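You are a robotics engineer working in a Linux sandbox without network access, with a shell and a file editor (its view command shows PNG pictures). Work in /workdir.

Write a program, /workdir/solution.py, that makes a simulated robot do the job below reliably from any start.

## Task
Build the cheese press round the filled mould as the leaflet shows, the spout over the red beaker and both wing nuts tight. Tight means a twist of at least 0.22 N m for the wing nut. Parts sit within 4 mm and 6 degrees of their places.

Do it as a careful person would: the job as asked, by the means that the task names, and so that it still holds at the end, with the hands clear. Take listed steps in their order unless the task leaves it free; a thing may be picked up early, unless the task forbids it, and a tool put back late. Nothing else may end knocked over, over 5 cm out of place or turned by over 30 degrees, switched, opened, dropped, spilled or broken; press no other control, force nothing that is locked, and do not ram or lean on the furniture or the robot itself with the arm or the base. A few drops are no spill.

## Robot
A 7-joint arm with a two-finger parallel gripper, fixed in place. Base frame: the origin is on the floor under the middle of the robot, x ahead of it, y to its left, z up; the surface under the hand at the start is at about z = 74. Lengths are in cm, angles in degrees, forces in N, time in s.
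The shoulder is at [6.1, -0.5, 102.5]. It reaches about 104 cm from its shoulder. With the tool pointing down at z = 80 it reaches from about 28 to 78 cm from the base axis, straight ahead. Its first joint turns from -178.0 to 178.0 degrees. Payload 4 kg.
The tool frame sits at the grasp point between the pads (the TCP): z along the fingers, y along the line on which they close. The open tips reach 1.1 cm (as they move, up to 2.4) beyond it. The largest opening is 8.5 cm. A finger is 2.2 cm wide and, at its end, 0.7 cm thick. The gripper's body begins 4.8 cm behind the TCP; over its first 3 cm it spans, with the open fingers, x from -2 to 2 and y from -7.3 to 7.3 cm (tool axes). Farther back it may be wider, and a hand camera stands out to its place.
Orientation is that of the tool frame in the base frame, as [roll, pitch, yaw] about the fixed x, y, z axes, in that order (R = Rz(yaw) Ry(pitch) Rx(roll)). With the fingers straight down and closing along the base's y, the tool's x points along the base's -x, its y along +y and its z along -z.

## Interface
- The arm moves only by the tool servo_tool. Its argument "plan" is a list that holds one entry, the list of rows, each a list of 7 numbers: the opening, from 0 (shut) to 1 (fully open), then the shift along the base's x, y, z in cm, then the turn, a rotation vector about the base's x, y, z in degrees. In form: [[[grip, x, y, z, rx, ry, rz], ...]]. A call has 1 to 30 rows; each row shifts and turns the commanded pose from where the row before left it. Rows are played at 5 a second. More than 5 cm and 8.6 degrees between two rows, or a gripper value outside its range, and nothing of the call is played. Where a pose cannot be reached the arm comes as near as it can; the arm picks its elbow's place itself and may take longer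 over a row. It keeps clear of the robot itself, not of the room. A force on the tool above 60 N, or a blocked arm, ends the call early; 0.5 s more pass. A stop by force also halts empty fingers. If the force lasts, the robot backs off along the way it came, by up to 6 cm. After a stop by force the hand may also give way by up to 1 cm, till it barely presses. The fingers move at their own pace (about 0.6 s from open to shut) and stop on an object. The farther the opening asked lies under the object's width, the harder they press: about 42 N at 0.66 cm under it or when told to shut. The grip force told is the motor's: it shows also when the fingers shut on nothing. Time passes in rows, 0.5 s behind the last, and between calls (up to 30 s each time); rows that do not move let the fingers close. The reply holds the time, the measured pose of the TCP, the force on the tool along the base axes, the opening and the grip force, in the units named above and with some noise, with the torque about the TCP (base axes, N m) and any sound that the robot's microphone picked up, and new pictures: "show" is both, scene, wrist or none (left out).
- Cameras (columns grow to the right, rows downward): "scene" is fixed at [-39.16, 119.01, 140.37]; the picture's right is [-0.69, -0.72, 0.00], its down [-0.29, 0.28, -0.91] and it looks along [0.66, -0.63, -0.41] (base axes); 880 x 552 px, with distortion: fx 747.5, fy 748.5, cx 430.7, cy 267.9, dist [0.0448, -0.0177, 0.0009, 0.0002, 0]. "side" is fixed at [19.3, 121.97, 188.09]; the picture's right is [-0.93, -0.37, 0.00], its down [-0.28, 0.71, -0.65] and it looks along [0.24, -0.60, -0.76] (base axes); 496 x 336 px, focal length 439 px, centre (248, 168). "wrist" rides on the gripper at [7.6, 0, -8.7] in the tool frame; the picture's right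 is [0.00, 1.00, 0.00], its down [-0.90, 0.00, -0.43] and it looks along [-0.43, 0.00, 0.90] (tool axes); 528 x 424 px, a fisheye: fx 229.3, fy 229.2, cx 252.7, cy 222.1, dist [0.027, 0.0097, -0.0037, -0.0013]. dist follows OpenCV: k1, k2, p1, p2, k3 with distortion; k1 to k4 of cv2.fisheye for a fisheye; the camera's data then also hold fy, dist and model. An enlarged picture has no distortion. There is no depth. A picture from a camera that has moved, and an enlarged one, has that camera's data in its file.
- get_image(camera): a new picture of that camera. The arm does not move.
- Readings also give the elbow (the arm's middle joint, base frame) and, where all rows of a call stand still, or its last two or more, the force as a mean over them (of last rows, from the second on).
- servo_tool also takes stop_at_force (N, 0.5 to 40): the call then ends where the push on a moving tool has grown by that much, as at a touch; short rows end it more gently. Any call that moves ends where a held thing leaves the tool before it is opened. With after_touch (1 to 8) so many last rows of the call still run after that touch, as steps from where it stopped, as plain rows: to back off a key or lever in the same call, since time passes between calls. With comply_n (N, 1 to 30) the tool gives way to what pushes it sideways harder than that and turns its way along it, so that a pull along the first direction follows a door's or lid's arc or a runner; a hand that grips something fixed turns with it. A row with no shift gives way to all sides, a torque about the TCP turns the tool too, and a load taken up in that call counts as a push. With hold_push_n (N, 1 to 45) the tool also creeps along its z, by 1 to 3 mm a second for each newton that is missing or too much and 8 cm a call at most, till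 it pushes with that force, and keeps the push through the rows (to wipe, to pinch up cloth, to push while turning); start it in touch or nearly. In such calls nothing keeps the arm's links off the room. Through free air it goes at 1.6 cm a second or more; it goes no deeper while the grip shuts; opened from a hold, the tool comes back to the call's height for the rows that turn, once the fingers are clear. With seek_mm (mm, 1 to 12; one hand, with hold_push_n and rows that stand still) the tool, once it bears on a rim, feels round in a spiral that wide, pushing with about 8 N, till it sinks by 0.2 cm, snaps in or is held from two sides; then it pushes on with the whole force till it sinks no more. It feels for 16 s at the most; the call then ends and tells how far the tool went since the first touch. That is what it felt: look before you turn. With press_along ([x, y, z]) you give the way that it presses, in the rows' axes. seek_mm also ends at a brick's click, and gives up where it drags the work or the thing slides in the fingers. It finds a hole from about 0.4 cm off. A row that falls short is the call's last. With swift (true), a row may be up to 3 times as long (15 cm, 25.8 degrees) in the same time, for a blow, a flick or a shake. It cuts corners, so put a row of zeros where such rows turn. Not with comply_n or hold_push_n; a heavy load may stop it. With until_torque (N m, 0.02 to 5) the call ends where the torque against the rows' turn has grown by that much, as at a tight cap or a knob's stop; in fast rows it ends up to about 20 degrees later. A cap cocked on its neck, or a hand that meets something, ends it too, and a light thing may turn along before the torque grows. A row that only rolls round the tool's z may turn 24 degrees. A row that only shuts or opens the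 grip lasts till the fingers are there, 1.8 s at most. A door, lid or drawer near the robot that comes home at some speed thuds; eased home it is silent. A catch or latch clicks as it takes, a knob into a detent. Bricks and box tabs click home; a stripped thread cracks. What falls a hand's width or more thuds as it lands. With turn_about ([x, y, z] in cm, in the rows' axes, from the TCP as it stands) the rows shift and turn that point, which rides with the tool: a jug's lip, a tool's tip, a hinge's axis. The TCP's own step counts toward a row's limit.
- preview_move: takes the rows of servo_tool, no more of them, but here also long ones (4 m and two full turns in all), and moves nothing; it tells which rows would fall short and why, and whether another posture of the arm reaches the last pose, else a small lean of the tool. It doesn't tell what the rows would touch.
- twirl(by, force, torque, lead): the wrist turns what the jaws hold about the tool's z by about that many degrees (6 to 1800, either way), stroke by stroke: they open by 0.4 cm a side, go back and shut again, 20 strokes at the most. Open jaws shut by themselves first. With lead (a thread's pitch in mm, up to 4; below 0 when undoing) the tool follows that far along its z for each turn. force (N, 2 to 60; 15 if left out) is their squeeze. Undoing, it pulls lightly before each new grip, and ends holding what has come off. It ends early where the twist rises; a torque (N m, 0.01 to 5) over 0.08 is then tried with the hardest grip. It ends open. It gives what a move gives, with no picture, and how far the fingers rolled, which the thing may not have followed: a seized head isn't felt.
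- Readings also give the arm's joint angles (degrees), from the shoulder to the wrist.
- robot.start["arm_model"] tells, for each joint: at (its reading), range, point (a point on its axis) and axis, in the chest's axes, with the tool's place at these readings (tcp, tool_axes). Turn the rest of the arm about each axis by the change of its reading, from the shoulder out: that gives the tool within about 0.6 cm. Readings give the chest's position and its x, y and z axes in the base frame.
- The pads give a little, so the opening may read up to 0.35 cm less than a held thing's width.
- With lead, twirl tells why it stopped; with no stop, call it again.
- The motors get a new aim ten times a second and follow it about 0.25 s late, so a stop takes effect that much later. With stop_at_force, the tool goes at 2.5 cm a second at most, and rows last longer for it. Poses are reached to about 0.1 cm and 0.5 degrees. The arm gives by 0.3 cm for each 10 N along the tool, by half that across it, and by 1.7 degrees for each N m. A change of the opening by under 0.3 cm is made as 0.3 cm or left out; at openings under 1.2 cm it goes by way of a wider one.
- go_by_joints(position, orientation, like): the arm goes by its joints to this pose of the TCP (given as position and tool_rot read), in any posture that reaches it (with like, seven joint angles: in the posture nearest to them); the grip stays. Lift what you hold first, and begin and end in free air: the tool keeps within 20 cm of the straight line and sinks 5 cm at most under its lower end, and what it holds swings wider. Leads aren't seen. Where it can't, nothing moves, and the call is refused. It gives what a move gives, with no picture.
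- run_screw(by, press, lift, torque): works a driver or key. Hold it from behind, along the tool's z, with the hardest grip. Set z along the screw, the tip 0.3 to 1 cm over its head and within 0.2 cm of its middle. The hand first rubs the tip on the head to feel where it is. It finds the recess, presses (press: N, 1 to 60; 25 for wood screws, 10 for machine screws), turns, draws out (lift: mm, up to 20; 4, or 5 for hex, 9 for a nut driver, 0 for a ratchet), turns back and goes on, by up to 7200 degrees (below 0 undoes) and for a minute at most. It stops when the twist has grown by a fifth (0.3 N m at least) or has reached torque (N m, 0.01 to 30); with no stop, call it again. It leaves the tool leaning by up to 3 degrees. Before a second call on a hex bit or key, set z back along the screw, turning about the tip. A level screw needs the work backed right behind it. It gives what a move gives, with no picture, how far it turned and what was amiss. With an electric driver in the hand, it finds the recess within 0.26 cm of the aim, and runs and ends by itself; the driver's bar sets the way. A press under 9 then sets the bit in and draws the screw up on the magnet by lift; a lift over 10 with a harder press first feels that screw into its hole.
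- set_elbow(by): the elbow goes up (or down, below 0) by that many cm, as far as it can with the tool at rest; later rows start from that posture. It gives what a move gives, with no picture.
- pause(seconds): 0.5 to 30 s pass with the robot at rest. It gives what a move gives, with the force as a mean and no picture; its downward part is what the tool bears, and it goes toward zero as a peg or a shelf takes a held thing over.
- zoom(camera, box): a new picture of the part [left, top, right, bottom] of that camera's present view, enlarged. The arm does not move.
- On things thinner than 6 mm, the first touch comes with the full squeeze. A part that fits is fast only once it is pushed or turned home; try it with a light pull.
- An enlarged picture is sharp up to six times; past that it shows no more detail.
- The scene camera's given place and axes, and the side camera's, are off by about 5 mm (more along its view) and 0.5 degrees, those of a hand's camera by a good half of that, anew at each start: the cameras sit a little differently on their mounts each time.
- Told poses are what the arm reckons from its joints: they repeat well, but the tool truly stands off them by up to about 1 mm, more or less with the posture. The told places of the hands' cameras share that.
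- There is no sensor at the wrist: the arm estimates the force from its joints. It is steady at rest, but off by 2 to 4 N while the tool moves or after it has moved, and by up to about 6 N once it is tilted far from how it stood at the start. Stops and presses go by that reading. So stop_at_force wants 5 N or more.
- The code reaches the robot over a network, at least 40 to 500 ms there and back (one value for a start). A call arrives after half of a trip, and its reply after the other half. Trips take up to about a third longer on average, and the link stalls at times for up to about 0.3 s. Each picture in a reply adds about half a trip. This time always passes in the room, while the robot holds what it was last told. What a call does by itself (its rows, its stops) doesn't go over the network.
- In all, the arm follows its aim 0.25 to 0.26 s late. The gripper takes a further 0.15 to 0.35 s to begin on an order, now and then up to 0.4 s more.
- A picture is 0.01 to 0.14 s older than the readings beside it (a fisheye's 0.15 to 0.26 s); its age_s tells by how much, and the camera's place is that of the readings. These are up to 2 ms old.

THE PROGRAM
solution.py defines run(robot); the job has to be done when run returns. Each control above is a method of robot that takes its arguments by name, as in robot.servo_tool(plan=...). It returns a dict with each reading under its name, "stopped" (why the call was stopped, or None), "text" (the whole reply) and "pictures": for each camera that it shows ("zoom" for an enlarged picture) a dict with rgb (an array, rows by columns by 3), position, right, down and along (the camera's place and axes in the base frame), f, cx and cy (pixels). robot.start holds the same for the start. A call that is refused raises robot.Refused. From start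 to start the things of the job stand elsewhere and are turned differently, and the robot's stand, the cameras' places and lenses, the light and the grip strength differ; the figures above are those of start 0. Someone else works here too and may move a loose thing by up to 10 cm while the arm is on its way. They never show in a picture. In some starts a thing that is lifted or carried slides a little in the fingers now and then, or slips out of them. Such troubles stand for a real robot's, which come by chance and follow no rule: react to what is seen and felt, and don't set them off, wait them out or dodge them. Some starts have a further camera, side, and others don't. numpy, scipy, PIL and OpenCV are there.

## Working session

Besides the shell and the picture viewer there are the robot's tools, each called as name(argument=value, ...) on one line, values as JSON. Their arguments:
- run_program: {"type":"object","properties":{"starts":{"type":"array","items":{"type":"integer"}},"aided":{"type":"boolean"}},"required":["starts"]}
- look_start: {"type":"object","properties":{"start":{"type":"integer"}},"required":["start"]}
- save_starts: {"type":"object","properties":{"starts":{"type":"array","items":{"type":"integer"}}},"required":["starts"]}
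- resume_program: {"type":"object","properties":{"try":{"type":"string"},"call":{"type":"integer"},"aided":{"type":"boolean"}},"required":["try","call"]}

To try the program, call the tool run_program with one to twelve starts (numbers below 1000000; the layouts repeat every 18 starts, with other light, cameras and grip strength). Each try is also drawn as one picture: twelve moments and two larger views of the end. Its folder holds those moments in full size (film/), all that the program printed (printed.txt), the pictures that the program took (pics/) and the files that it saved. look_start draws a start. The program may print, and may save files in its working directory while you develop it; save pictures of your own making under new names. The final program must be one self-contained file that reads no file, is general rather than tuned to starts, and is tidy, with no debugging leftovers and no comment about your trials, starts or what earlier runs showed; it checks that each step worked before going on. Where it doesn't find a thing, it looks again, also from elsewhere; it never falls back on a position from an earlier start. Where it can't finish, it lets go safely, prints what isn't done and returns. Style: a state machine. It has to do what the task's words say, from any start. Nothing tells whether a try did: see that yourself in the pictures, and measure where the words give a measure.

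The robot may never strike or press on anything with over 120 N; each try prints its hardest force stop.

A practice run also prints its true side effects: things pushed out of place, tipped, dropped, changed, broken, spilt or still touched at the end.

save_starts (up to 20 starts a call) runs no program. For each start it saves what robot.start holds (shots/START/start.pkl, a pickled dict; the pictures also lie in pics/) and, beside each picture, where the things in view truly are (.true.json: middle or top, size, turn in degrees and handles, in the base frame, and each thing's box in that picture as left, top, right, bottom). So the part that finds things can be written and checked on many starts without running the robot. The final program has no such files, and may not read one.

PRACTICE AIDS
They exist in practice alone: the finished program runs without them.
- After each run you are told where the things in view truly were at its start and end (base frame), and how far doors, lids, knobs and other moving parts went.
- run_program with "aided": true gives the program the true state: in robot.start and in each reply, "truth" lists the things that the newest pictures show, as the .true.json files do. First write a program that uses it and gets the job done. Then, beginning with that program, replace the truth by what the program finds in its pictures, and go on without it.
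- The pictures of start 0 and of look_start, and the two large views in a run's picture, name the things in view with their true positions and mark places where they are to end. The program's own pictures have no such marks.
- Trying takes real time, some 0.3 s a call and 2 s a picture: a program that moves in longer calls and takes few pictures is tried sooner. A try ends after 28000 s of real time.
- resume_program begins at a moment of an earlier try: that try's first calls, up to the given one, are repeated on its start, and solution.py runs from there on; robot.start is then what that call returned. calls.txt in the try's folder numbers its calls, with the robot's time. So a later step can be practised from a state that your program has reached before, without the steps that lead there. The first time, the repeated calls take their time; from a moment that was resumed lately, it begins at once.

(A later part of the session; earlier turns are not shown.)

run_program(starts=[1,3,6,7,8,11,15,16])

```text
start 1: the program ran to its end; ended at 63 s after 52 calls; force stops 0; side effects: none; picture: runs/006_start1/film.png
truly, at the start (base frame, cm): cheese press base middle [66.2, 19.8, 85.6], turned -86.0 degrees; whey beaker middle [75.2, 62.7, 75.8], turned 137.0 degrees; whey pan middle [72.1, 44.2, 75.1], turned -90.0 degrees; draining plate middle [54.6, 58.5, 76.1], turned 91.0 degrees; filled cheese mould middle [54.7, 41.7, 77.3], turned -3.0 degrees; cheese follower middle [77.2, -15.9, 75.8], turned 76.0 degrees; pusher block middle [45.2, 35.0, 75.7], turned -101.0 degrees; pressure bar middle [61.8, 0.5, 74.9], turned -1.0 degrees; top bar middle [70.0, -6.1, 74.8], turned 0.0 degrees; gauge rod middle [55.5, -13.2, 79.4], turned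 -59.0 degrees; spring cup middle [66.8, -16.3, 74.6], turned -57.0 degrees; press spring middle [47.1, -8.5, 75.8], turned -31.0 degrees; thick washer middle [48.1, 29.4, 74.4], turned 101.0 degrees; spring cup middle [52.8, -23.0, 74.6], turned -169.0 degrees; press spring middle [65.6, -24.6, 75.8], turned -173.0 degrees; thick washer middle [44.6, -3.8, 74.4], turned 148.0 degrees
truly, at the end (base frame, cm): cheese press base middle [66.2, 19.8, 85.6], turned -86.0 degrees; whey beaker middle [75.2, 62.7, 75.8], turned 137.0 degrees; whey pan middle [72.1, 44.2, 75.1], turned -90.0 degrees; draining plate middle [54.6, 58.5, 76.1], turned 91.0 degrees; filled cheese mould middle [54.7, 41.7, 77.3], turned -3.0 degrees; cheese follower middle [77.2, -15.9, 75.8], turned 76.0 degrees; pusher block middle [45.2, 35.0, 75.7], turned -101.0 degrees; pressure bar middle [61.8, 0.5, 74.9], turned -1.0 degrees; top bar middle [70.0, -6.1, 74.8], turned 0.0 degrees; gauge rod middle [55.5, -13.2, 79.4], turned -59.0 degrees; spring cup middle [66.8, -16.3, 74.6], turned -57.0 degrees; press spring middle [47.1, -8.5, 75.8], turned -31.0 degrees; thick washer middle [48.1, 29.4, 74.4], turned 101.0 degrees; spring cup middle [52.8, -23.0, 74.6], turned -169.0 degrees; press spring middle [65.6, -24.6, 75.8], turned -173.0 degrees; thick washer middle [44.6, -3.8, 74.4], turned 148.0 degrees

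start 3: the program ran to its end; ended at 63 s after 54 calls; force stops 0; side effects: none; picture: runs/006_start3/film.png
truly, at the start (base frame, cm): cheese press base middle [67.6, 20.1, 85.6], turned -95.0 degrees; whey beaker middle [80.9, 61.6, 75.8], turned 172.0 degrees; whey pan middle [76.4, 46.0, 75.1], turned -108.0 degrees; draining plate middle [52.9, 68.8, 76.1], turned 159.0 degrees; filled cheese mould middle [52.7, 46.1, 77.3], turned 45.0 degrees; cheese follower middle [89.5, -11.4, 75.8], turned 171.0 degrees; pusher block middle [48.3, 22.8, 75.7], turned -7.0 degrees; pressure bar middle [59.8, -0.5, 74.9], turned -4.0 degrees; top bar middle [63.7, -32.0, 74.8], turned 101.0 degrees; gauge rod middle [61.7, -10.7, 79.4], turned -98.0 degrees; spring cup middle [45.1, -8.2, 74.6], turned 144.0 degrees; press spring middle [55.3, -35.3, 75.8], turned -66.0 degrees; thick washer middle [46.3, -17.1, 74.4], turned -51.0 degrees; spring cup middle [53.4, -18.7, 74.6], turned -163.0 degrees; press spring middle [76.6, -8.7, 75.8], turned -125.0 degrees; thick washer middle [75.4, -20.7, 74.4], turned -97.0 degrees
truly, at the end (base frame, cm): cheese press base middle [67.6, 20.1, 85.6], turned -95.0 degrees; whey beaker middle [80.9, 61.6, 75.8], turned 172.0 degrees; whey pan middle [76.4, 46.0, 75.1], turned -108.0 degrees; draining plate middle [52.9, 68.8, 76.1], turned 159.0 degrees; filled cheese mould middle [52.7, 46.1, 77.3], turned 45.0 degrees; cheese follower middle [89.5, -11.4, 75.8], turned 171.0 degrees; pusher block middle [48.3, 22.8, 75.7], turned -7.0 degrees; pressure bar middle [59.8, -0.5, 74.9], turned -4.0 degrees; top bar middle [63.7, -32.0, 74.8], turned 101.0 degrees; gauge rod middle [61.7, -10.7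, 79.4], turned -98.0 degrees; spring cup middle [45.1, -8.2, 74.6], turned 144.0 degrees; press spring middle [55.3, -35.3, 75.8], turned -66.0 degrees; thick washer middle [46.3, -17.1, 74.4], turned -51.0 degrees; spring cup middle [53.4, -18.7, 74.6], turned -163.0 degrees; press spring middle [76.6, -8.7, 75.8], turned -125.0 degrees; thick washer middle [75.4, -20.7, 74.4], turned -97.0 degrees

start 6: the program ran to its end; ended at 61 s after 54 calls; force stops 0; side effects: none; picture: runs/006_start6/film.png
truly, at the start (base frame, cm): cheese press base middle [66.1, 16.3, 85.6], turned -94.0 degrees; whey beaker middle [82.7, 42.5, 75.8], turned -156.0 degrees; whey pan middle [68.6, 40.9, 75.1], turned -90.0 degrees; draining plate middle [59.7, 59.5, 76.1], turned -166.0 degrees; filled cheese mould middle [52.2, 39.1, 77.3], turned 101.0 degrees; cheese follower middle [79.4, -29.5, 75.8], turned 33.0 degrees; pusher block middle [46.2, 15.1, 75.7], turned -79.0 degrees; pressure bar middle [63.8, -4.6, 74.9], turned 5.0 degrees; top bar middle [64.2, -12.7, 74.8], turned -3.0 degrees; gauge rod middle [64.2, -22.6, 79.4], turned -98.0 degrees; spring cup middle [64.3, -35.1, 74.6], turned -134.0 degrees; press spring middle [57.1, -24.5, 75.8], turned 147.0 degrees; thick washer middle [70.3, -19.3, 74.4], turned -136.0 degrees; spring cup middle [57.5, -37.2, 74.6], turned 157.0 degrees; press spring middle [45.3, -16.8, 75.8], turned 138.0 degrees; thick washer middle [52.1, -26.9, 74.4], turned 119.0 degrees
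truly, at the end (base frame, cm): cheese press base middle [66.1, 16.3, 85.6], turned -94.0 degrees; whey beaker middle [82.7, 42.5, 75.8], turned -156.0 degrees; whey pan middle [68.6, 40.9, 75.1], turned -90.0 degrees; draining plate middle [59.7, 59.5, 76.1], turned -166.0 degrees; filled cheese mould middle [52.2, 39.1, 77.3], turned 101.0 degrees; cheese follower middle [79.4, -29.5, 75.8], turned 33.0 degrees; pusher block middle [46.2, 15.1, 75.7], turned -79.0 degrees; pressure bar middle [63.8, -4.6, 74.9], turned 5.0 degrees; top bar middle [64.2, -12.7, 74.8], turned -3.0 degrees; gauge rod middle [64.2, -22.6, 79.4], turned -98.0 degrees; spring cup middle [64.3, -35.1, 74.6], turned -134.0 degrees; press spring middle [57.1, -24.5, 75.8], turned 147.0 degrees; thick washer middle [70.3, -19.3, 74.4], turned -136.0 degrees; spring cup middle [57.5, -37.2, 74.6], turned 157.0 degrees; press spring middle [45.3, -16.8, 75.8], turned 138.0 degrees; thick washer middle [52.1, -26.9, 74.4], turned 119.0 degrees

start 7: the program ran to its end; ended at 88 s after 51 calls; force stops 0; side effects: none; picture: runs/006_start7/film.png
truly, at the start (base frame, cm): cheese press base middle [62.9, 19.5, 85.6], turned -92.0 degrees; whey beaker middle [70.8, 59.9, 75.8], turned 3.0 degrees; whey pan middle [65.4, 43.8, 75.1], turned -90.0 degrees; draining plate middle [54.5, 66.6, 76.1], turned 71.0 degrees; filled cheese mould middle [47.8, 44.2, 77.3], turned 52.0 degrees; cheese follower middle [71.7, -25.1, 75.8], turned -63.0 degrees; pusher block middle [45.1, 27.9, 75.7], turned 118.0 degrees; pressure bar middle [59.9, -0.3, 74.9], turned 1.0 degrees; top bar middle [62.0, -7.7, 74.8], turned 2.0 degrees; gauge rod middle [59.3, -16.1, 79.4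], turned -113.0 degrees; spring cup middle [41.4, 1.1, 74.6], turned 39.0 degrees; press spring middle [44.4, -12.9, 75.8], turned -43.0 degrees; thick washer middle [52.6, -15.9, 74.4], turned -78.0 degrees; spring cup middle [84.8, 2.9, 74.6], turned 38.0 degrees; press spring middle [50.4, -27.7, 75.8], turned -152.0 degrees; thick washer middle [39.3, -18.2, 74.4], turned 166.0 degrees
truly, at the end (base frame, cm): cheese press base middle [62.9, 19.5, 85.6], turned -92.0 degrees; whey beaker middle [70.8, 59.9, 75.8], turned 3.0 degrees; whey pan middle [65.4, 43.8, 75.1], turned -90.0 degrees; draining plate middle [54.5, 66.6, 76.1], turned 71.0 degrees; filled cheese mould middle [47.8, 44.2, 77.3], turned 52.0 degrees; cheese follower middle [71.7, -25.1, 75.8], turned -63.0 degrees; pusher block middle [45.1, 27.9, 75.7], turned 118.0 degrees; pressure bar middle [59.9, -0.3, 74.9], turned 1.0 degrees; top bar middle [62.0, -7.7, 74.8], turned 2.0 degrees; gauge rod middle [59.3, -16.1, 79.4], turned -113.0 degrees; spring cup middle [41.4, 1.1, 74.6], turned 39.0 degrees; press spring middle [44.4, -12.9, 75.8], turned -43.0 degrees; thick washer middle [52.6, -15.9, 74.4], turned -78.0 degrees; spring cup middle [84.8, 2.9, 74.6], turned 38.0 degrees; press spring middle [50.4, -27.7, 75.8], turned -152.0 degrees; thick washer middle [39.3, -18.2, 74.4], turned 166.0 degrees

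start 8: the program ran to its end; ended at 70 s after 50 calls; force stops 0; side effects: none; picture: runs/006_start8/film.png
truly, at the start (base frame, cm): cheese press base middle [45.6, 29.1, 85.6], turned -88.0 degrees; whey beaker middle [48.5, 65.6, 75.8], turned 70.0 degrees; whey pan middle [49.6, 52.6, 75.1], turned -85.0 degrees; draining plate middle [43.5, 80.9, 76.1], turned -31.0 degrees; filled cheese mould middle [31.2, 51.6, 77.3], turned 89.0 degrees; cheese follower middle [63.4, -11.1, 75.8], turned 104.0 degrees; pusher block middle [27.7, 61.9, 75.7], turned -159.0 degrees; pressure bar middle [46.5, 11.0, 74.9], turned 0.0 degrees; top bar middle [70.7, 12.1, 74.8], turned 96.0 degrees; gauge rod middle [44.0, -3.2, 79.4], turned -67.0 degrees; spring cup middle [54.9, -1.7, 74.6], turned 24.0 degrees; press spring middle [25.8, -5.4, 75.8], turned 62.0 degrees; thick washer middle [43.2, -19.5, 74.4], turned 48.0 degrees; spring cup middle [30.5, -13.6, 74.6], turned 160.0 degrees; press spring middle [31.1, -6.7, 75.8], turned -42.0 degrees; thick washer middle [26.0, -20.6, 74.4], turned 20.0 degrees
truly, at the end (base frame, cm): cheese press base middle [45.6, 29.1, 85.6], turned -88.0 degrees; whey beaker middle [48.5, 65.6, 75.8], turned 70.0 degrees; whey pan middle [49.6, 52.6, 75.1], turned -85.0 degrees; draining plate middle [43.5, 80.9, 76.1], turned -31.0 degrees; filled cheese mould middle [31.2, 51.6, 77.3], turned 89.0 degrees; cheese follower middle [63.4, -11.1, 75.8], turned 104.0 degrees; pusher block middle [27.7, 61.9, 75.7], turned -159.0 degrees; pressure bar middle [46.5, 11.0, 74.9], turned 0.0 degrees; top bar middle [70.7, 12.1, 74.8], turned 96.0 degrees; gauge rod middle [44.0, -3.2, 79.4], turned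 -67.0 degrees; spring cup middle [54.9, -1.7, 74.6], turned 24.0 degrees; press spring middle [25.8, -5.4, 75.8], turned 62.0 degrees; thick washer middle [43.2, -19.5, 74.4], turned 48.0 degrees; spring cup middle [30.5, -13.6, 74.6], turned 160.0 degrees; press spring middle [31.1, -6.7, 75.8], turned -42.0 degrees; thick washer middle [26.0, -20.6, 74.4], turned 20.0 degrees

start 11: the program ran to its end; ended at 63 s after 52 calls; force stops 0; side effects: none; picture: runs/006_start11/film.png
truly, at the start (base frame, cm): cheese press base middle [66.7, 25.0, 85.6], turned -86.0 degrees; whey beaker middle [79.8, 66.2, 75.8], turned 20.0 degrees; whey pan middle [71.3, 50.6, 75.1], turned -86.0 degrees; draining plate middle [60.1, 73.7, 76.1], turned -100.0 degrees; filled cheese mould middle [53.1, 48.3, 77.3], turned 36.0 degrees; cheese follower middle [82.7, -18.3, 75.8], turned 154.0 degrees; pusher block middle [48.2, 35.6, 75.7], turned -26.0 degrees; pressure bar middle [73.9, 5.7, 74.9], turned -1.0 degrees; top bar middle [63.0, -1.8, 74.8], turned -3.0 degrees; gauge rod middle [53.2, -9.0, 79.4], turned -100.0 degrees; spring cup middle [48.8, 12.7, 74.6], turned 80.0 degrees; press spring middle [72.5, -25.6, 75.8], turned -163.0 degrees; thick washer middle [69.2, -11.3, 74.4], turned 139.0 degrees; spring cup middle [64.3, -21.5, 74.6], turned -59.0 degrees; press spring middle [55.3, 4.8, 75.8], turned 156.0 degrees; thick washer middle [78.6, -8.0, 74.4], turned -62.0 degrees
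truly, at the end (base frame, cm): cheese press base middle [66.7, 25.0, 85.6], turned -86.0 degrees; whey beaker middle [79.8, 66.2, 75.8], turned 20.0 degrees; whey pan middle [71.3, 50.6, 75.1], turned -86.0 degrees; draining plate middle [60.1, 73.7, 76.1], turned -100.0 degrees; filled cheese mould middle [53.1, 48.3, 77.3], turned 36.0 degrees; cheese follower middle [82.7, -18.3, 75.8], turned 154.0 degrees; pusher block middle [48.2, 35.6, 75.7], turned -26.0 degrees; pressure bar middle [73.9, 5.7, 74.9], turned -1.0 degrees; top bar middle [63.0, -1.8, 74.8], turned -3.0 degrees; gauge rod middle [53.2, -9.0, 79.4], turned -100.0 degrees; spring cup middle [48.8, 12.7, 74.6], turned 80.0 degrees; press spring middle [72.5, -25.6, 75.8], turned -163.0 degrees; thick washer middle [69.2, -11.3, 74.4], turned 139.0 degrees; spring cup middle [64.3, -21.5, 74.6], turned -59.0 degrees; press spring middle [55.3, 4.8, 75.8], turned 156.0 degrees; thick washer middle [78.6, -8.0, 74.4], turned -62.0 degrees

start 15: the program ran to its end; ended at 80 s after 52 calls; force stops 0; side effects: none; picture: runs/006_start15/film.png
truly, at the start (base frame, cm): cheese press base middle [71.2, 15.2, 85.6], turned -2.0 degrees; whey beaker middle [51.4, 47.1, 75.8], turned 43.0 degrees; whey pan middle [66.9, 41.9, 75.1], turned 93.0 degrees; draining plate middle [55.9, 64.2, 76.1], turned -78.0 degrees; filled cheese mould middle [47.3, 35.1, 77.3], turned 22.0 degrees; cheese follower middle [84.3, -16.5, 75.8], turned 23.0 degrees; pusher block middle [47.5, 21.0, 75.7], turned -92.0 degrees; pressure bar middle [55.4, -1.7, 74.9], turned -1.0 degrees; top bar middle [59.3, -10.2, 74.8], turned 2.0 degrees; gauge rod middle [65.6, -17.9, 79.4],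 turned -106.0 degrees; spring cup middle [72.8, -25.6, 74.6], turned -47.0 degrees; press spring middle [59.4, -35.1, 75.8], turned 26.0 degrees; thick washer middle [39.6, 7.2, 74.4], turned 105.0 degrees; spring cup middle [43.0, -20.1, 74.6], turned 160.0 degrees; press spring middle [54.2, -19.0, 75.8], turned 82.0 degrees; thick washer middle [54.1, -31.7, 74.4], turned -57.0 degrees
truly, at the end (base frame, cm): cheese press base middle [71.2, 15.2, 85.6], turned -2.0 degrees; whey beaker middle [51.4, 47.1, 75.8], turned 43.0 degrees; whey pan middle [66.9, 41.9, 75.1], turned 93.0 degrees; draining plate middle [55.9, 64.2, 76.1], turned -78.0 degrees; filled cheese mould middle [47.3, 35.1, 77.3], turned 22.0 degrees; cheese follower middle [84.3, -16.5, 75.8], turned 23.0 degrees; pusher block middle [47.5, 21.0, 75.7], turned -92.0 degrees; pressure bar middle [55.4, -1.7, 74.9], turned -1.0 degrees; top bar middle [59.3, -10.2, 74.8], turned 2.0 degrees; gauge rod middle [65.6, -17.9, 79.4], turned -106.0 degrees; spring cup middle [72.8, -25.6, 74.6], turned -47.0 degrees; press spring middle [59.4, -35.1, 75.8], turned 26.0 degrees; thick washer middle [39.6, 7.2, 74.4], turned 105.0 degrees; spring cup middle [43.0, -20.1, 74.6], turned 160.0 degrees; press spring middle [54.2, -19.0, 75.8], turned 82.0 degrees; thick washer middle [54.1, -31.7, 74.4], turned -57.0 degrees

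start 16: the program ran to its end; ended at 75 s after 53 calls; force stops 0; side effects: none; picture: runs/006_start16/film.png
truly, at the start (base frame, cm): cheese press base middle [60.7, 20.0, 85.6], turned -90.0 degrees; whey beaker middle [80.7, 14.0, 75.8], turned 154.0 degrees; whey pan middle [68.4, 43.9, 75.1], turned -96.0 degrees; draining plate middle [51.9, 68.1, 76.1], turned 179.0 degrees; filled cheese mould middle [44.9, 43.9, 77.3], turned -13.0 degrees; cheese follower middle [62.4, -28.8, 75.8], turned 30.0 degrees; pusher block middle [43.3, 20.3, 75.7], turned -54.0 degrees; pressure bar middle [57.1, 0.1, 74.9], turned -3.0 degrees; top bar middle [61.5, -6.5, 74.8], turned 0.0 degrees; gauge rod middle [48.6, -13.5, 79.4], turned -103.0 degrees; spring cup middle [73.6, -15.0, 74.6], turned -10.0 degrees; press spring middle [40.5, -3.4, 75.8], turned 43.0 degrees; thick washer middle [55.0, -16.2, 74.4], turned 164.0 degrees; spring cup middle [43.4, -26.6, 74.6], turned 167.0 degrees; press spring middle [63.4, -14.1, 75.8], turned 63.0 degrees; thick washer middle [46.3, -31.8, 74.4], turned -124.0 degrees
truly, at the end (base frame, cm): cheese press base middle [60.7, 20.0, 85.6], turned -90.0 degrees; whey beaker middle [80.7, 14.0, 75.8], turned 154.0 degrees; whey pan middle [68.4, 43.9, 75.1], turned -96.0 degrees; draining plate middle [51.9, 68.1, 76.1], turned 179.0 degrees; filled cheese mould middle [44.9, 43.9, 77.3], turned -13.0 degrees; cheese follower middle [62.4, -28.8, 75.8], turned 30.0 degrees; pusher block middle [43.3, 20.3, 75.7], turned -54.0 degrees; pressure bar middle [57.1, 0.1, 74.9], turned -3.0 degrees; top bar middle [61.5, -6.5, 74.8], turned 0.0 degrees; gauge rod middle [48.6, -13.5, 79.4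], turned -103.0 degrees; spring cup middle [73.6, -15.0, 74.6], turned -10.0 degrees; press spring middle [40.5, -3.4, 75.8], turned 43.0 degrees; thick washer middle [55.0, -16.2, 74.4], turned 164.0 degrees; spring cup middle [43.4, -26.6, 74.6], turned 167.0 degrees; press spring middle [63.4, -14.1, 75.8], turned 63.0 degrees; thick washer middle [46.3, -31.8, 74.4], turned -124.0 degrees
```

```bash
cd /workdir; cat runs/006_start7/log.txt; grep -h 'cal ' runs/006*/log.txt; grep -c metal runs/006*/log.txt
```

```text
[0] start p [ 54.34   0.48 100.27] rot [180.0, 0.0, 180.0] q [-29.4  34.9 -52.3  80.   27.5  78.3 156.7] F [0. 0. 0.] T [0. 0. 0.] w 8.52 0.0 
[0] 42.08 31.45 30.95 [  6.01  -0.01 102.48]
[8]  p [ 56.95 -23.65 108.96] rot [-179.9, -25.0, -25.1] q [-28.5  17.   -4.6  83.5   1.9  54.5  -1.5] F [ 0.2  0.2 -0.4] T [-0.11  0.02  0.04] w 8.52 0.1 
[8] [[-24.9   16.8    0.    83.74  -0.02  54.46  -0.16]]
[10] clock: 9.6; position: [56.95, -23.65, 108.94]; tool_rot: [-179.9, -25.0, -25.0]; contact_force: [0.2, 0.2, -0.4]; torque: [-0.1, 0.02, 0.04]; width: 8.52; finger_force: 0.1; joint angles: [-28.5, 17.1, -4.7, 83.5, 1.9, 54.5, -1.5]; elbow: [16.5, -6.29, 142.7]; out of reach, approached as far as the arm can: row 1; chest position: [0.01, -0.01, 102.48]; chest axes: [[1.0, 0.0, 0.0], [0.0, 1.0, 0.0], [0.0, 0.0, 1.0]]
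[10] elbow p [ 56.95 -23.65 108.94] rot [-179.9, -25.0, -25.0] q [-28.5  17.1  -4.7  83.5   1.9  54.5  -1.5] F [ 0.2  0.2 -0.4] T [-0.1   0.02  0.04] w 8.52 0.1 
[10] cal True [ 7.62 -0.16 -8.42] [-0.43 -0.    0.9 ]
[13]  p [ 53.11 -21.99 108.88] rot [-179.9, -25.0, -25.0] q [-29.2  11.4  -4.8  91.1   1.3  52.5  -0.9] F [ 0.9 -1.3 -1. ] T [ 0.   -0.06  0.1 ] w 8.52 0.1 
[13] metal 4 [ 49.59 -27.83  75.  ]
[13] metal 5 [ 43.4  -12.35  75.  ]
[19]  p [ 56.93  10.83 109.06] rot [179.6, -25.0, 12.1] q [ -6.2  12.8 -23.2  90.2   8.4  53.2  -6.9] F [ 1.2 -0.5  1.1] T [-0.06  0.14  0.05] w 8.52 0.1 
[19] metal 8 [44.3  16.72 75.  ]
[25]  p [ 40.81  38.69 108.89] rot [-179.6, -24.9, 47.7] q [ 19.1  14.7 -36.8  90.1  13.2  53.6 -10.9] F [ 0.9 -0.5  1.6] T [-0.12  0.1   0.13] w 8.52 0.0 
[30] at p [ 61.02  -0.17 102.04] rot [179.9, -30.3, 0.1] q [-13.2  16.7 -16.5 100.8   9.9  33.2  -8.1] F [ 1.3 -1.3  0.9] T [-0.04  0.15  0.11] w 8.52 0.1 
[31] [0, 0, 0] [ 61.01  -0.14 102.06] [179.9, -30.3, 0.2]
[33] [0.02, 0, 0] [ 61.01  -0.14 102.05] [179.9, -30.3, 0.2]
[34] [0.02, 0, 0] [ 61.01  -0.14 102.05] [179.9, -30.3, 0.2]
[35] [0.02, 0, 0] [ 61.01  -0.14 102.05] [179.9, -30.3, 0.2]
[36] [0, 0.02, 0] [ 61.01  -0.14 102.05] [179.9, -30.3, 0.2]
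[38] [0, 0.02, 0] [ 61.01  -0.14 102.05] [179.9, -30.3, 0.2]
[39] [0, 0.02, 0] [ 61.1   -0.04 102.06] [179.9, -30.3, 0.2]
[40] [0, 0, 0] [ 61.1   -0.04 102.06] [179.9, -30.3, 0.2]
[41] [-0.05, -0.05, 0] [ 61.01  -0.16 102.06] [179.9, -30.3, 0.2]
[42] [0, 0, -0.05] [ 61.02  -0.15 102.06] [179.9, -30.3, 0.2]
[45] err [-0.04  0.04 -0.02] [-0.31  0.1   0.25] [ 1.  -0.4  2.5]
[46]    err [ 0.01 -0.05 -0.05] [ 0.07 -0.19 -0.3 ]
[47]    err [ 0.04 -0.04 -0.03] [0.09 0.25 0.2 ]
[50] err [-0.04  0.1   0.05] [0.13 0.15 0.1 ] [ 2.4 -0.7  0.6]
[51]    err [-0.02 -0.02 -0.08] [-0.24 -0.09 -0.35]
[52]    err [ 0.01 -0.    0.09] [0.05 0.12 0.15]
[55] err [ 0.02  0.04 -0.07] [-0.05 -0.12  0.15] [ 0.2 -0.3  1.3]
[56]    err [0.01 0.03 0.05] [-0.01 -0.22 -0.25]
[58]    err [ 0.02 -0.01  0.  ] [ 0.09  0.25 -0.  ]
[59] err [-0.04 -0.08  0.08] [-0.  -0.   0.2] [-0.2 -0.1  0. ]
[60]    err [ 0.03  0.02 -0.04] [-0.13  0.06  0.18]
[62]    err [ 0.02  0.02 -0.03] [-0.09 -0.03 -0.32]
[65] [-41.2  29.8 -52.4  88.4  -4.9  59.3  67.7] [[ -7.77  20.89   0.    89.68 -32.61  66.41  90.38]]
[68]    [ -5.9  20.8   2.8  89.8 -33.6  67.   91.3] [-0.02  0.04  0.03]
[73] [ 60.1  42.8  66.8  74.1  -8.9  81.2 -81.1] [[  27.29   31.39    0.     72.67   28.64   86.33 -111.84]]
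[76]    [ 44.5  33.   30.9  73.5  13.8  81.7 -99.8] [-0.03  0.04  0.01]
[78] [  32.    42.5   37.1   53.7   -9.   103.6 -131.1] [[  16.74   40.1     0.     52.8    11.22  103.72 -145.65]]
[80]    [  28.9   41.2   28.9   53.6   -4.4  103.  -134.3] [0.02 0.04 0.02]
[82] 4 3.96 0.0
[83] 2 1.96 0.1
[85] 1 0.96 0.0
[86] 0 0.0 26.1
[88] 3 3.0 0.0
[9] cal True [ 7.63 -0.13 -9.11] [-0.43 -0.01  0.9 ]
[7] cal True [ 7.41 -0.14 -8.48] [-0.43 -0.01  0.9 ]
[10] cal True [ 7.55 -0.12 -8.85] [-0.43 -0.01  0.9 ]
[17] cal True [ 7.64  0.11 -8.97] [-0.43  0.    0.9 ]
[9] cal True [ 7.6  -0.07 -8.75] [-0.43  0.    0.9 ]
[7] cal True [ 7.77  0.   -8.95] [-0.43  0.    0.9 ]
[10] cal True [ 7.62 -0.16 -8.42] [-0.43 -0.    0.9 ]
[9] cal True [ 7.55  0.18 -8.59] [-0.43 -0.    0.9 ]
runs/006_start1/log.txt:4
runs/006_start11/log.txt:4
runs/006_start15/log.txt:4
runs/006_start16/log.txt:4
runs/006_start3/log.txt:6
runs/006_start6/log.txt:6
runs/006_start7/log.txt:3
runs/006_start8/log.txt:2
```

```bash
cd /workdir; ls; cat build.sh; wc -l src/*.py dev/*.py
```

```text
__pycache__
build.sh
dev
pics
runs
shots
solution.py
src
start0
v
#!/bin/bash
cd /workdir
if [ -z "$1" ]; then cat src/*.py > solution.py; else cat src/*.py dev/dbg.py "$@" > solution.py; fi
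python3 -m py_compile solution.py
  117 src/a_geom.py
  109 src/b_view.py
   65 src/c_hand.py
  145 src/d_arm.py
   58 dev/ba.py
   30 dev/dbg.py
   34 dev/e1.py
   36 dev/fing.py
   20 dev/fing2.py
   22 dev/fing3.py
  105 dev/lib0.py
   21 dev/m1.py
   46 dev/m2.py
   28 dev/m3.py
   36 dev/meas.py
   12 dev/mont.py
    8 dev/sh.py
  892 total
```

```bash
cd /workdir; cat src/a_geom.py src/b_view.py
```

```text
import cv2
import numpy as np
from scipy.optimize import least_squares
from scipy.spatial.transform import Rotation

UP = np.array([0.0, 0.0, 1.0])


# ---------------------------------------------------------------- geometry

def vec(*values):
    return np.array(values, float)


def norm(v):
    return float(np.linalg.norm(v))


def unit(v):
    return v / np.maximum(np.linalg.norm(v, axis=-1, keepdims=True), 1e-9)


def wrap(angle, period=360.0):
    return (angle + period / 2) % period - period / 2


def heading(v):
    return float(np.degrees(np.arctan2(v[1], v[0])))


def toward(azimuth):
    return vec(np.cos(np.radians(azimuth)), np.sin(np.radians(azimuth)), 0)


def turn(*rotvec):
    return Rotation.from_rotvec(rotvec, degrees=True).as_matrix()


def rotvec_of(R):
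    return Rotation.from_matrix(R).as_rotvec(degrees=True)


class Pose:
    """A rigid frame: origin p, axes R."""

    def __init__(self, p, R=None):
        self.p = np.array(p, float)
        self.R = np.eye(3) if R is None else R

    def __matmul__(self, other):
        if isinstance(other, Pose):
            return Pose(self.R @ other.p + self.p, self.R @ other.R)
        return np.asarray(other, float) @ self.R.T + self.p

    def inv(self):
        return Pose(-self.R.T @ self.p, self.R.T)

    def moved(self, shift):
        return Pose(self.p + shift, self.R)

    @property
    def yaw(self):
        return heading(self.R[:, 0])

    @property
    def lean(self):
        return float(np.degrees(np.arccos(np.clip(self.R[2, 2], -1, 1))))


def upright(p, yaw=0.0):
    return Pose(p, turn(0, 0, yaw))


def crosses_box(eye, points, low, high):
    """Which sight lines from the eye to the points pass through the box."""
    d = points - eye
    d = np.where(abs(d) < 1e-9, 1e-9, d)
    a, b = (np.asarray(low) - eye) / d, (np.asarray(high) - eye) / d
    enter, leave = np.minimum(a, b).max(1), np.maximum(a, b).min(1)
    return (enter < leave) & (enter < 1) & (leave > 0)


# Edges are arrays of rows [point, tangent].

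def segment(a, b, count=12):
    a, b = np.array(a, float), np.array(b, float)
    points = a + np.outer((np.arange(count) + 0.5) / count, b - a)
    return np.hstack([points, np.tile(unit(b - a), (count, 1))])


def outline(corners, count=12):
    return np.vstack([segment(a, b, count) for a, b in zip(corners, np.roll(corners, -1, 0))])


def circle(radius, z, count=60, centre=(0, 0), first=0.0, span=360.0):
    a = np.radians(first + (np.arange(count) + 0.5) * span / count)
    return np.c_[centre[0] + radius * np.cos(a), centre[1] + radius * np.sin(a), np.full(count, z),
                 -np.sin(a), np.cos(a), np.zeros(count)]


def flanks(radius, z0, z1, eye, count=8, centre=(0, 0), foot=True):
    """The side lines of an upright cylinder and the part of its foot that the eye sees."""
    offset = eye[:2] - centre
    if norm(offset) < 1.08 * radius:
        return np.zeros((0, 6))
    half = np.degrees(np.arccos(radius / norm(offset)))
    parts = [circle(radius, z0, 3 * count, centre, heading(offset) - half, 2 * half)] if foot else []
    for side in (-1, 1):
        x, y, _ = vec(*centre, 0) + radius * toward(heading(offset) + side * half)
        parts.append(segment((x, y, z0), (x, y, z1), count))
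    return np.vstack(parts)


def placed(pose, edges):
    return np.hstack([pose @ edges[:, :3], edges[:, 3:] @ pose.R.T])


# ---------------------------------------------------------------- pictures

class View:
    """An undistorted picture with the true place of its camera."""

    def __init__(self, picture, camera, hand=None):
        self.rgb = picture["rgb"]
        self.f, self.centre = picture["f"], vec(picture["cx"], picture["cy"]) - 0.5
        self.camera, self.hand = camera, hand
        self.image = cv2.GaussianBlur(np.sqrt(self.rgb.astype(np.float32) * 255), (0, 0), 0.7)
        self.size = vec(self.rgb.shape[1], self.rgb.shape[0])

    def project(self, points):
        local = (points - self.camera.p) @ self.camera.R
        return self.f * local[..., :2] / np.maximum(local[..., 2:], 0.1) + self.centre

    def rays(self, pixels):
        flat = (pixels - self.centre) / self.f
        return unit(np.concatenate([flat, np.ones(flat.shape[:-1] + (1,))], -1) @ self.camera.R.T)

    def on_level(self, pixels, z):
        rays = self.rays(np.asarray(pixels, float))
        return self.camera.p + rays * ((z - self.camera.p[2]) / rays[..., 2:])

    def pixels_per_cm(self, point):
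        return self.f / max(0.1, (point - self.camera.p) @ self.camera.R[:, 2])

    def shows(self, points):
        pixels = self.project(points)
        seen = np.all((pixels > 3) & (pixels < self.size - 4), 1)
        if self.hand is not None:
            tool, boxes = self.hand
            eye, local = tool.inv() @ self.camera.p, tool.inv() @ points
            for low, high in boxes:
                seen &= ~crosses_box(eye, local, low, high)
        return seen

    def normals(self, edges):
        along = unit(self.project(edges[:, :3] + 0.01 * edges[:, 3:]) - self.project(edges[:, :3]))
        return along[:, ::-1] * [-1, 1]

    def edge_offsets(self, edges, radius):
        """For each edge point the nearby image edge across it: its pixel, normal and strength."""
        pixels, normals = self.project(edges[:, :3]), self.normals(edges)
        steps = np.arange(-radius - 1, radius + 1.01, 0.5)
        line = pixels[:, None] + steps[:, None] * normals[:, None]
        along = (normals[:, ::-1] * [1, -1])[:, None]
        profile = sum(sample(self.image, line + k * along) for k in (-1.5, 0, 1.5)) / 3
        strength = np.linalg.norm(profile[:, 2:] - profile[:, :-2], axis=2)
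        steps, middle = steps[2:-2], strength[:, 1:-1]
        peak = (middle >= strength[:, :-2]) & (middle > strength[:, 2:])
        merit = peak * np.sqrt(middle) * np.exp(-(steps / radius) ** 2)
        rows, best = np.arange(len(edges)), merit.argmax(1)
        left, top, right = (strength[rows, best + k] for k in range(3))
        offset = steps[best] + 0.25 * (left - right) / np.minimum(left - 2 * top + right, -1e-6)
        found = peak[rows, best]
        return pixels + (offset * found)[:, None] * normals, normals, top * found

    def edge_scores(self, edges, shifts, blur):
        """How well the edges lie on image edges at each of the given shifts in space."""
        image = cv2.GaussianBlur(self.image, (0, 0), blur)
        pixels = self.project(edges[None, :, :3] + shifts[:, None])
        across = self.normals(edges) * blur
        contrast = np.linalg.norm(sample(image, pixels + across) - sample(image, pixels - across), axis=2)
        return (contrast / (contrast + 25)).mean(1)


def sample(image, pixels):
    """Interpolated image values at an array of pixels of two dimensions."""
    return cv2.remap(image, np.ascontiguousarray(pixels, np.float32), None, cv2.INTER_LINEAR,
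                     borderMode=cv2.BORDER_REPLICATE)


def fit_edges(views, model, start, spread, radii=(6, 3, 2, 2)):
    """Adjusts parameters till model(parameters, view) lies on the edges in the views.

    spread is the expected error of each parameter. Gives the parameters and the share of the
    visible edge points that found an edge."""
    x, support = np.array(start, float), 0.0
    for radius in radii:
        matches, total = [], 0
        for view in views:
            moved = model(x, view)
            edges = moved(x)
            rows = np.flatnonzero(view.shows(edges[:, :3]))
            if len(rows):
                pixels, normals, strength = view.edge_offsets(edges[rows], radius)
                weight = np.clip((strength - 2) / 6, 0, 1)
                matches.append((view, moved, rows, pixels, normals, weight))
                total += len(rows)
        if total < 8:
            return x, 0.0

        def misses(y):
            return np.concatenate([((view.project(moved(y)[rows, :3]) - pixels) * normals).sum(1)
                                   for view, moved, rows, pixels, normals, _ in matches])

        weights = np.concatenate([match[-1] for match in matches])
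        scale = max(0.5, radius / 4)
        for _ in range(4):
            miss = misses(x)
            slope = np.transpose([(misses(x + step) - miss) * 1e3 for step in np.diag(spread) * 1e-3])
            weighted = slope.T * (weights / (1 + (miss / scale) ** 2))
            x = x - spread * np.linalg.solve(weighted @ slope + np.eye(len(x)),
                                             weighted @ miss + (x - start) / spread)
        support = float(np.mean((abs(misses(x)) < 1.2) & (weights > 0.3)))
    return x, support
```

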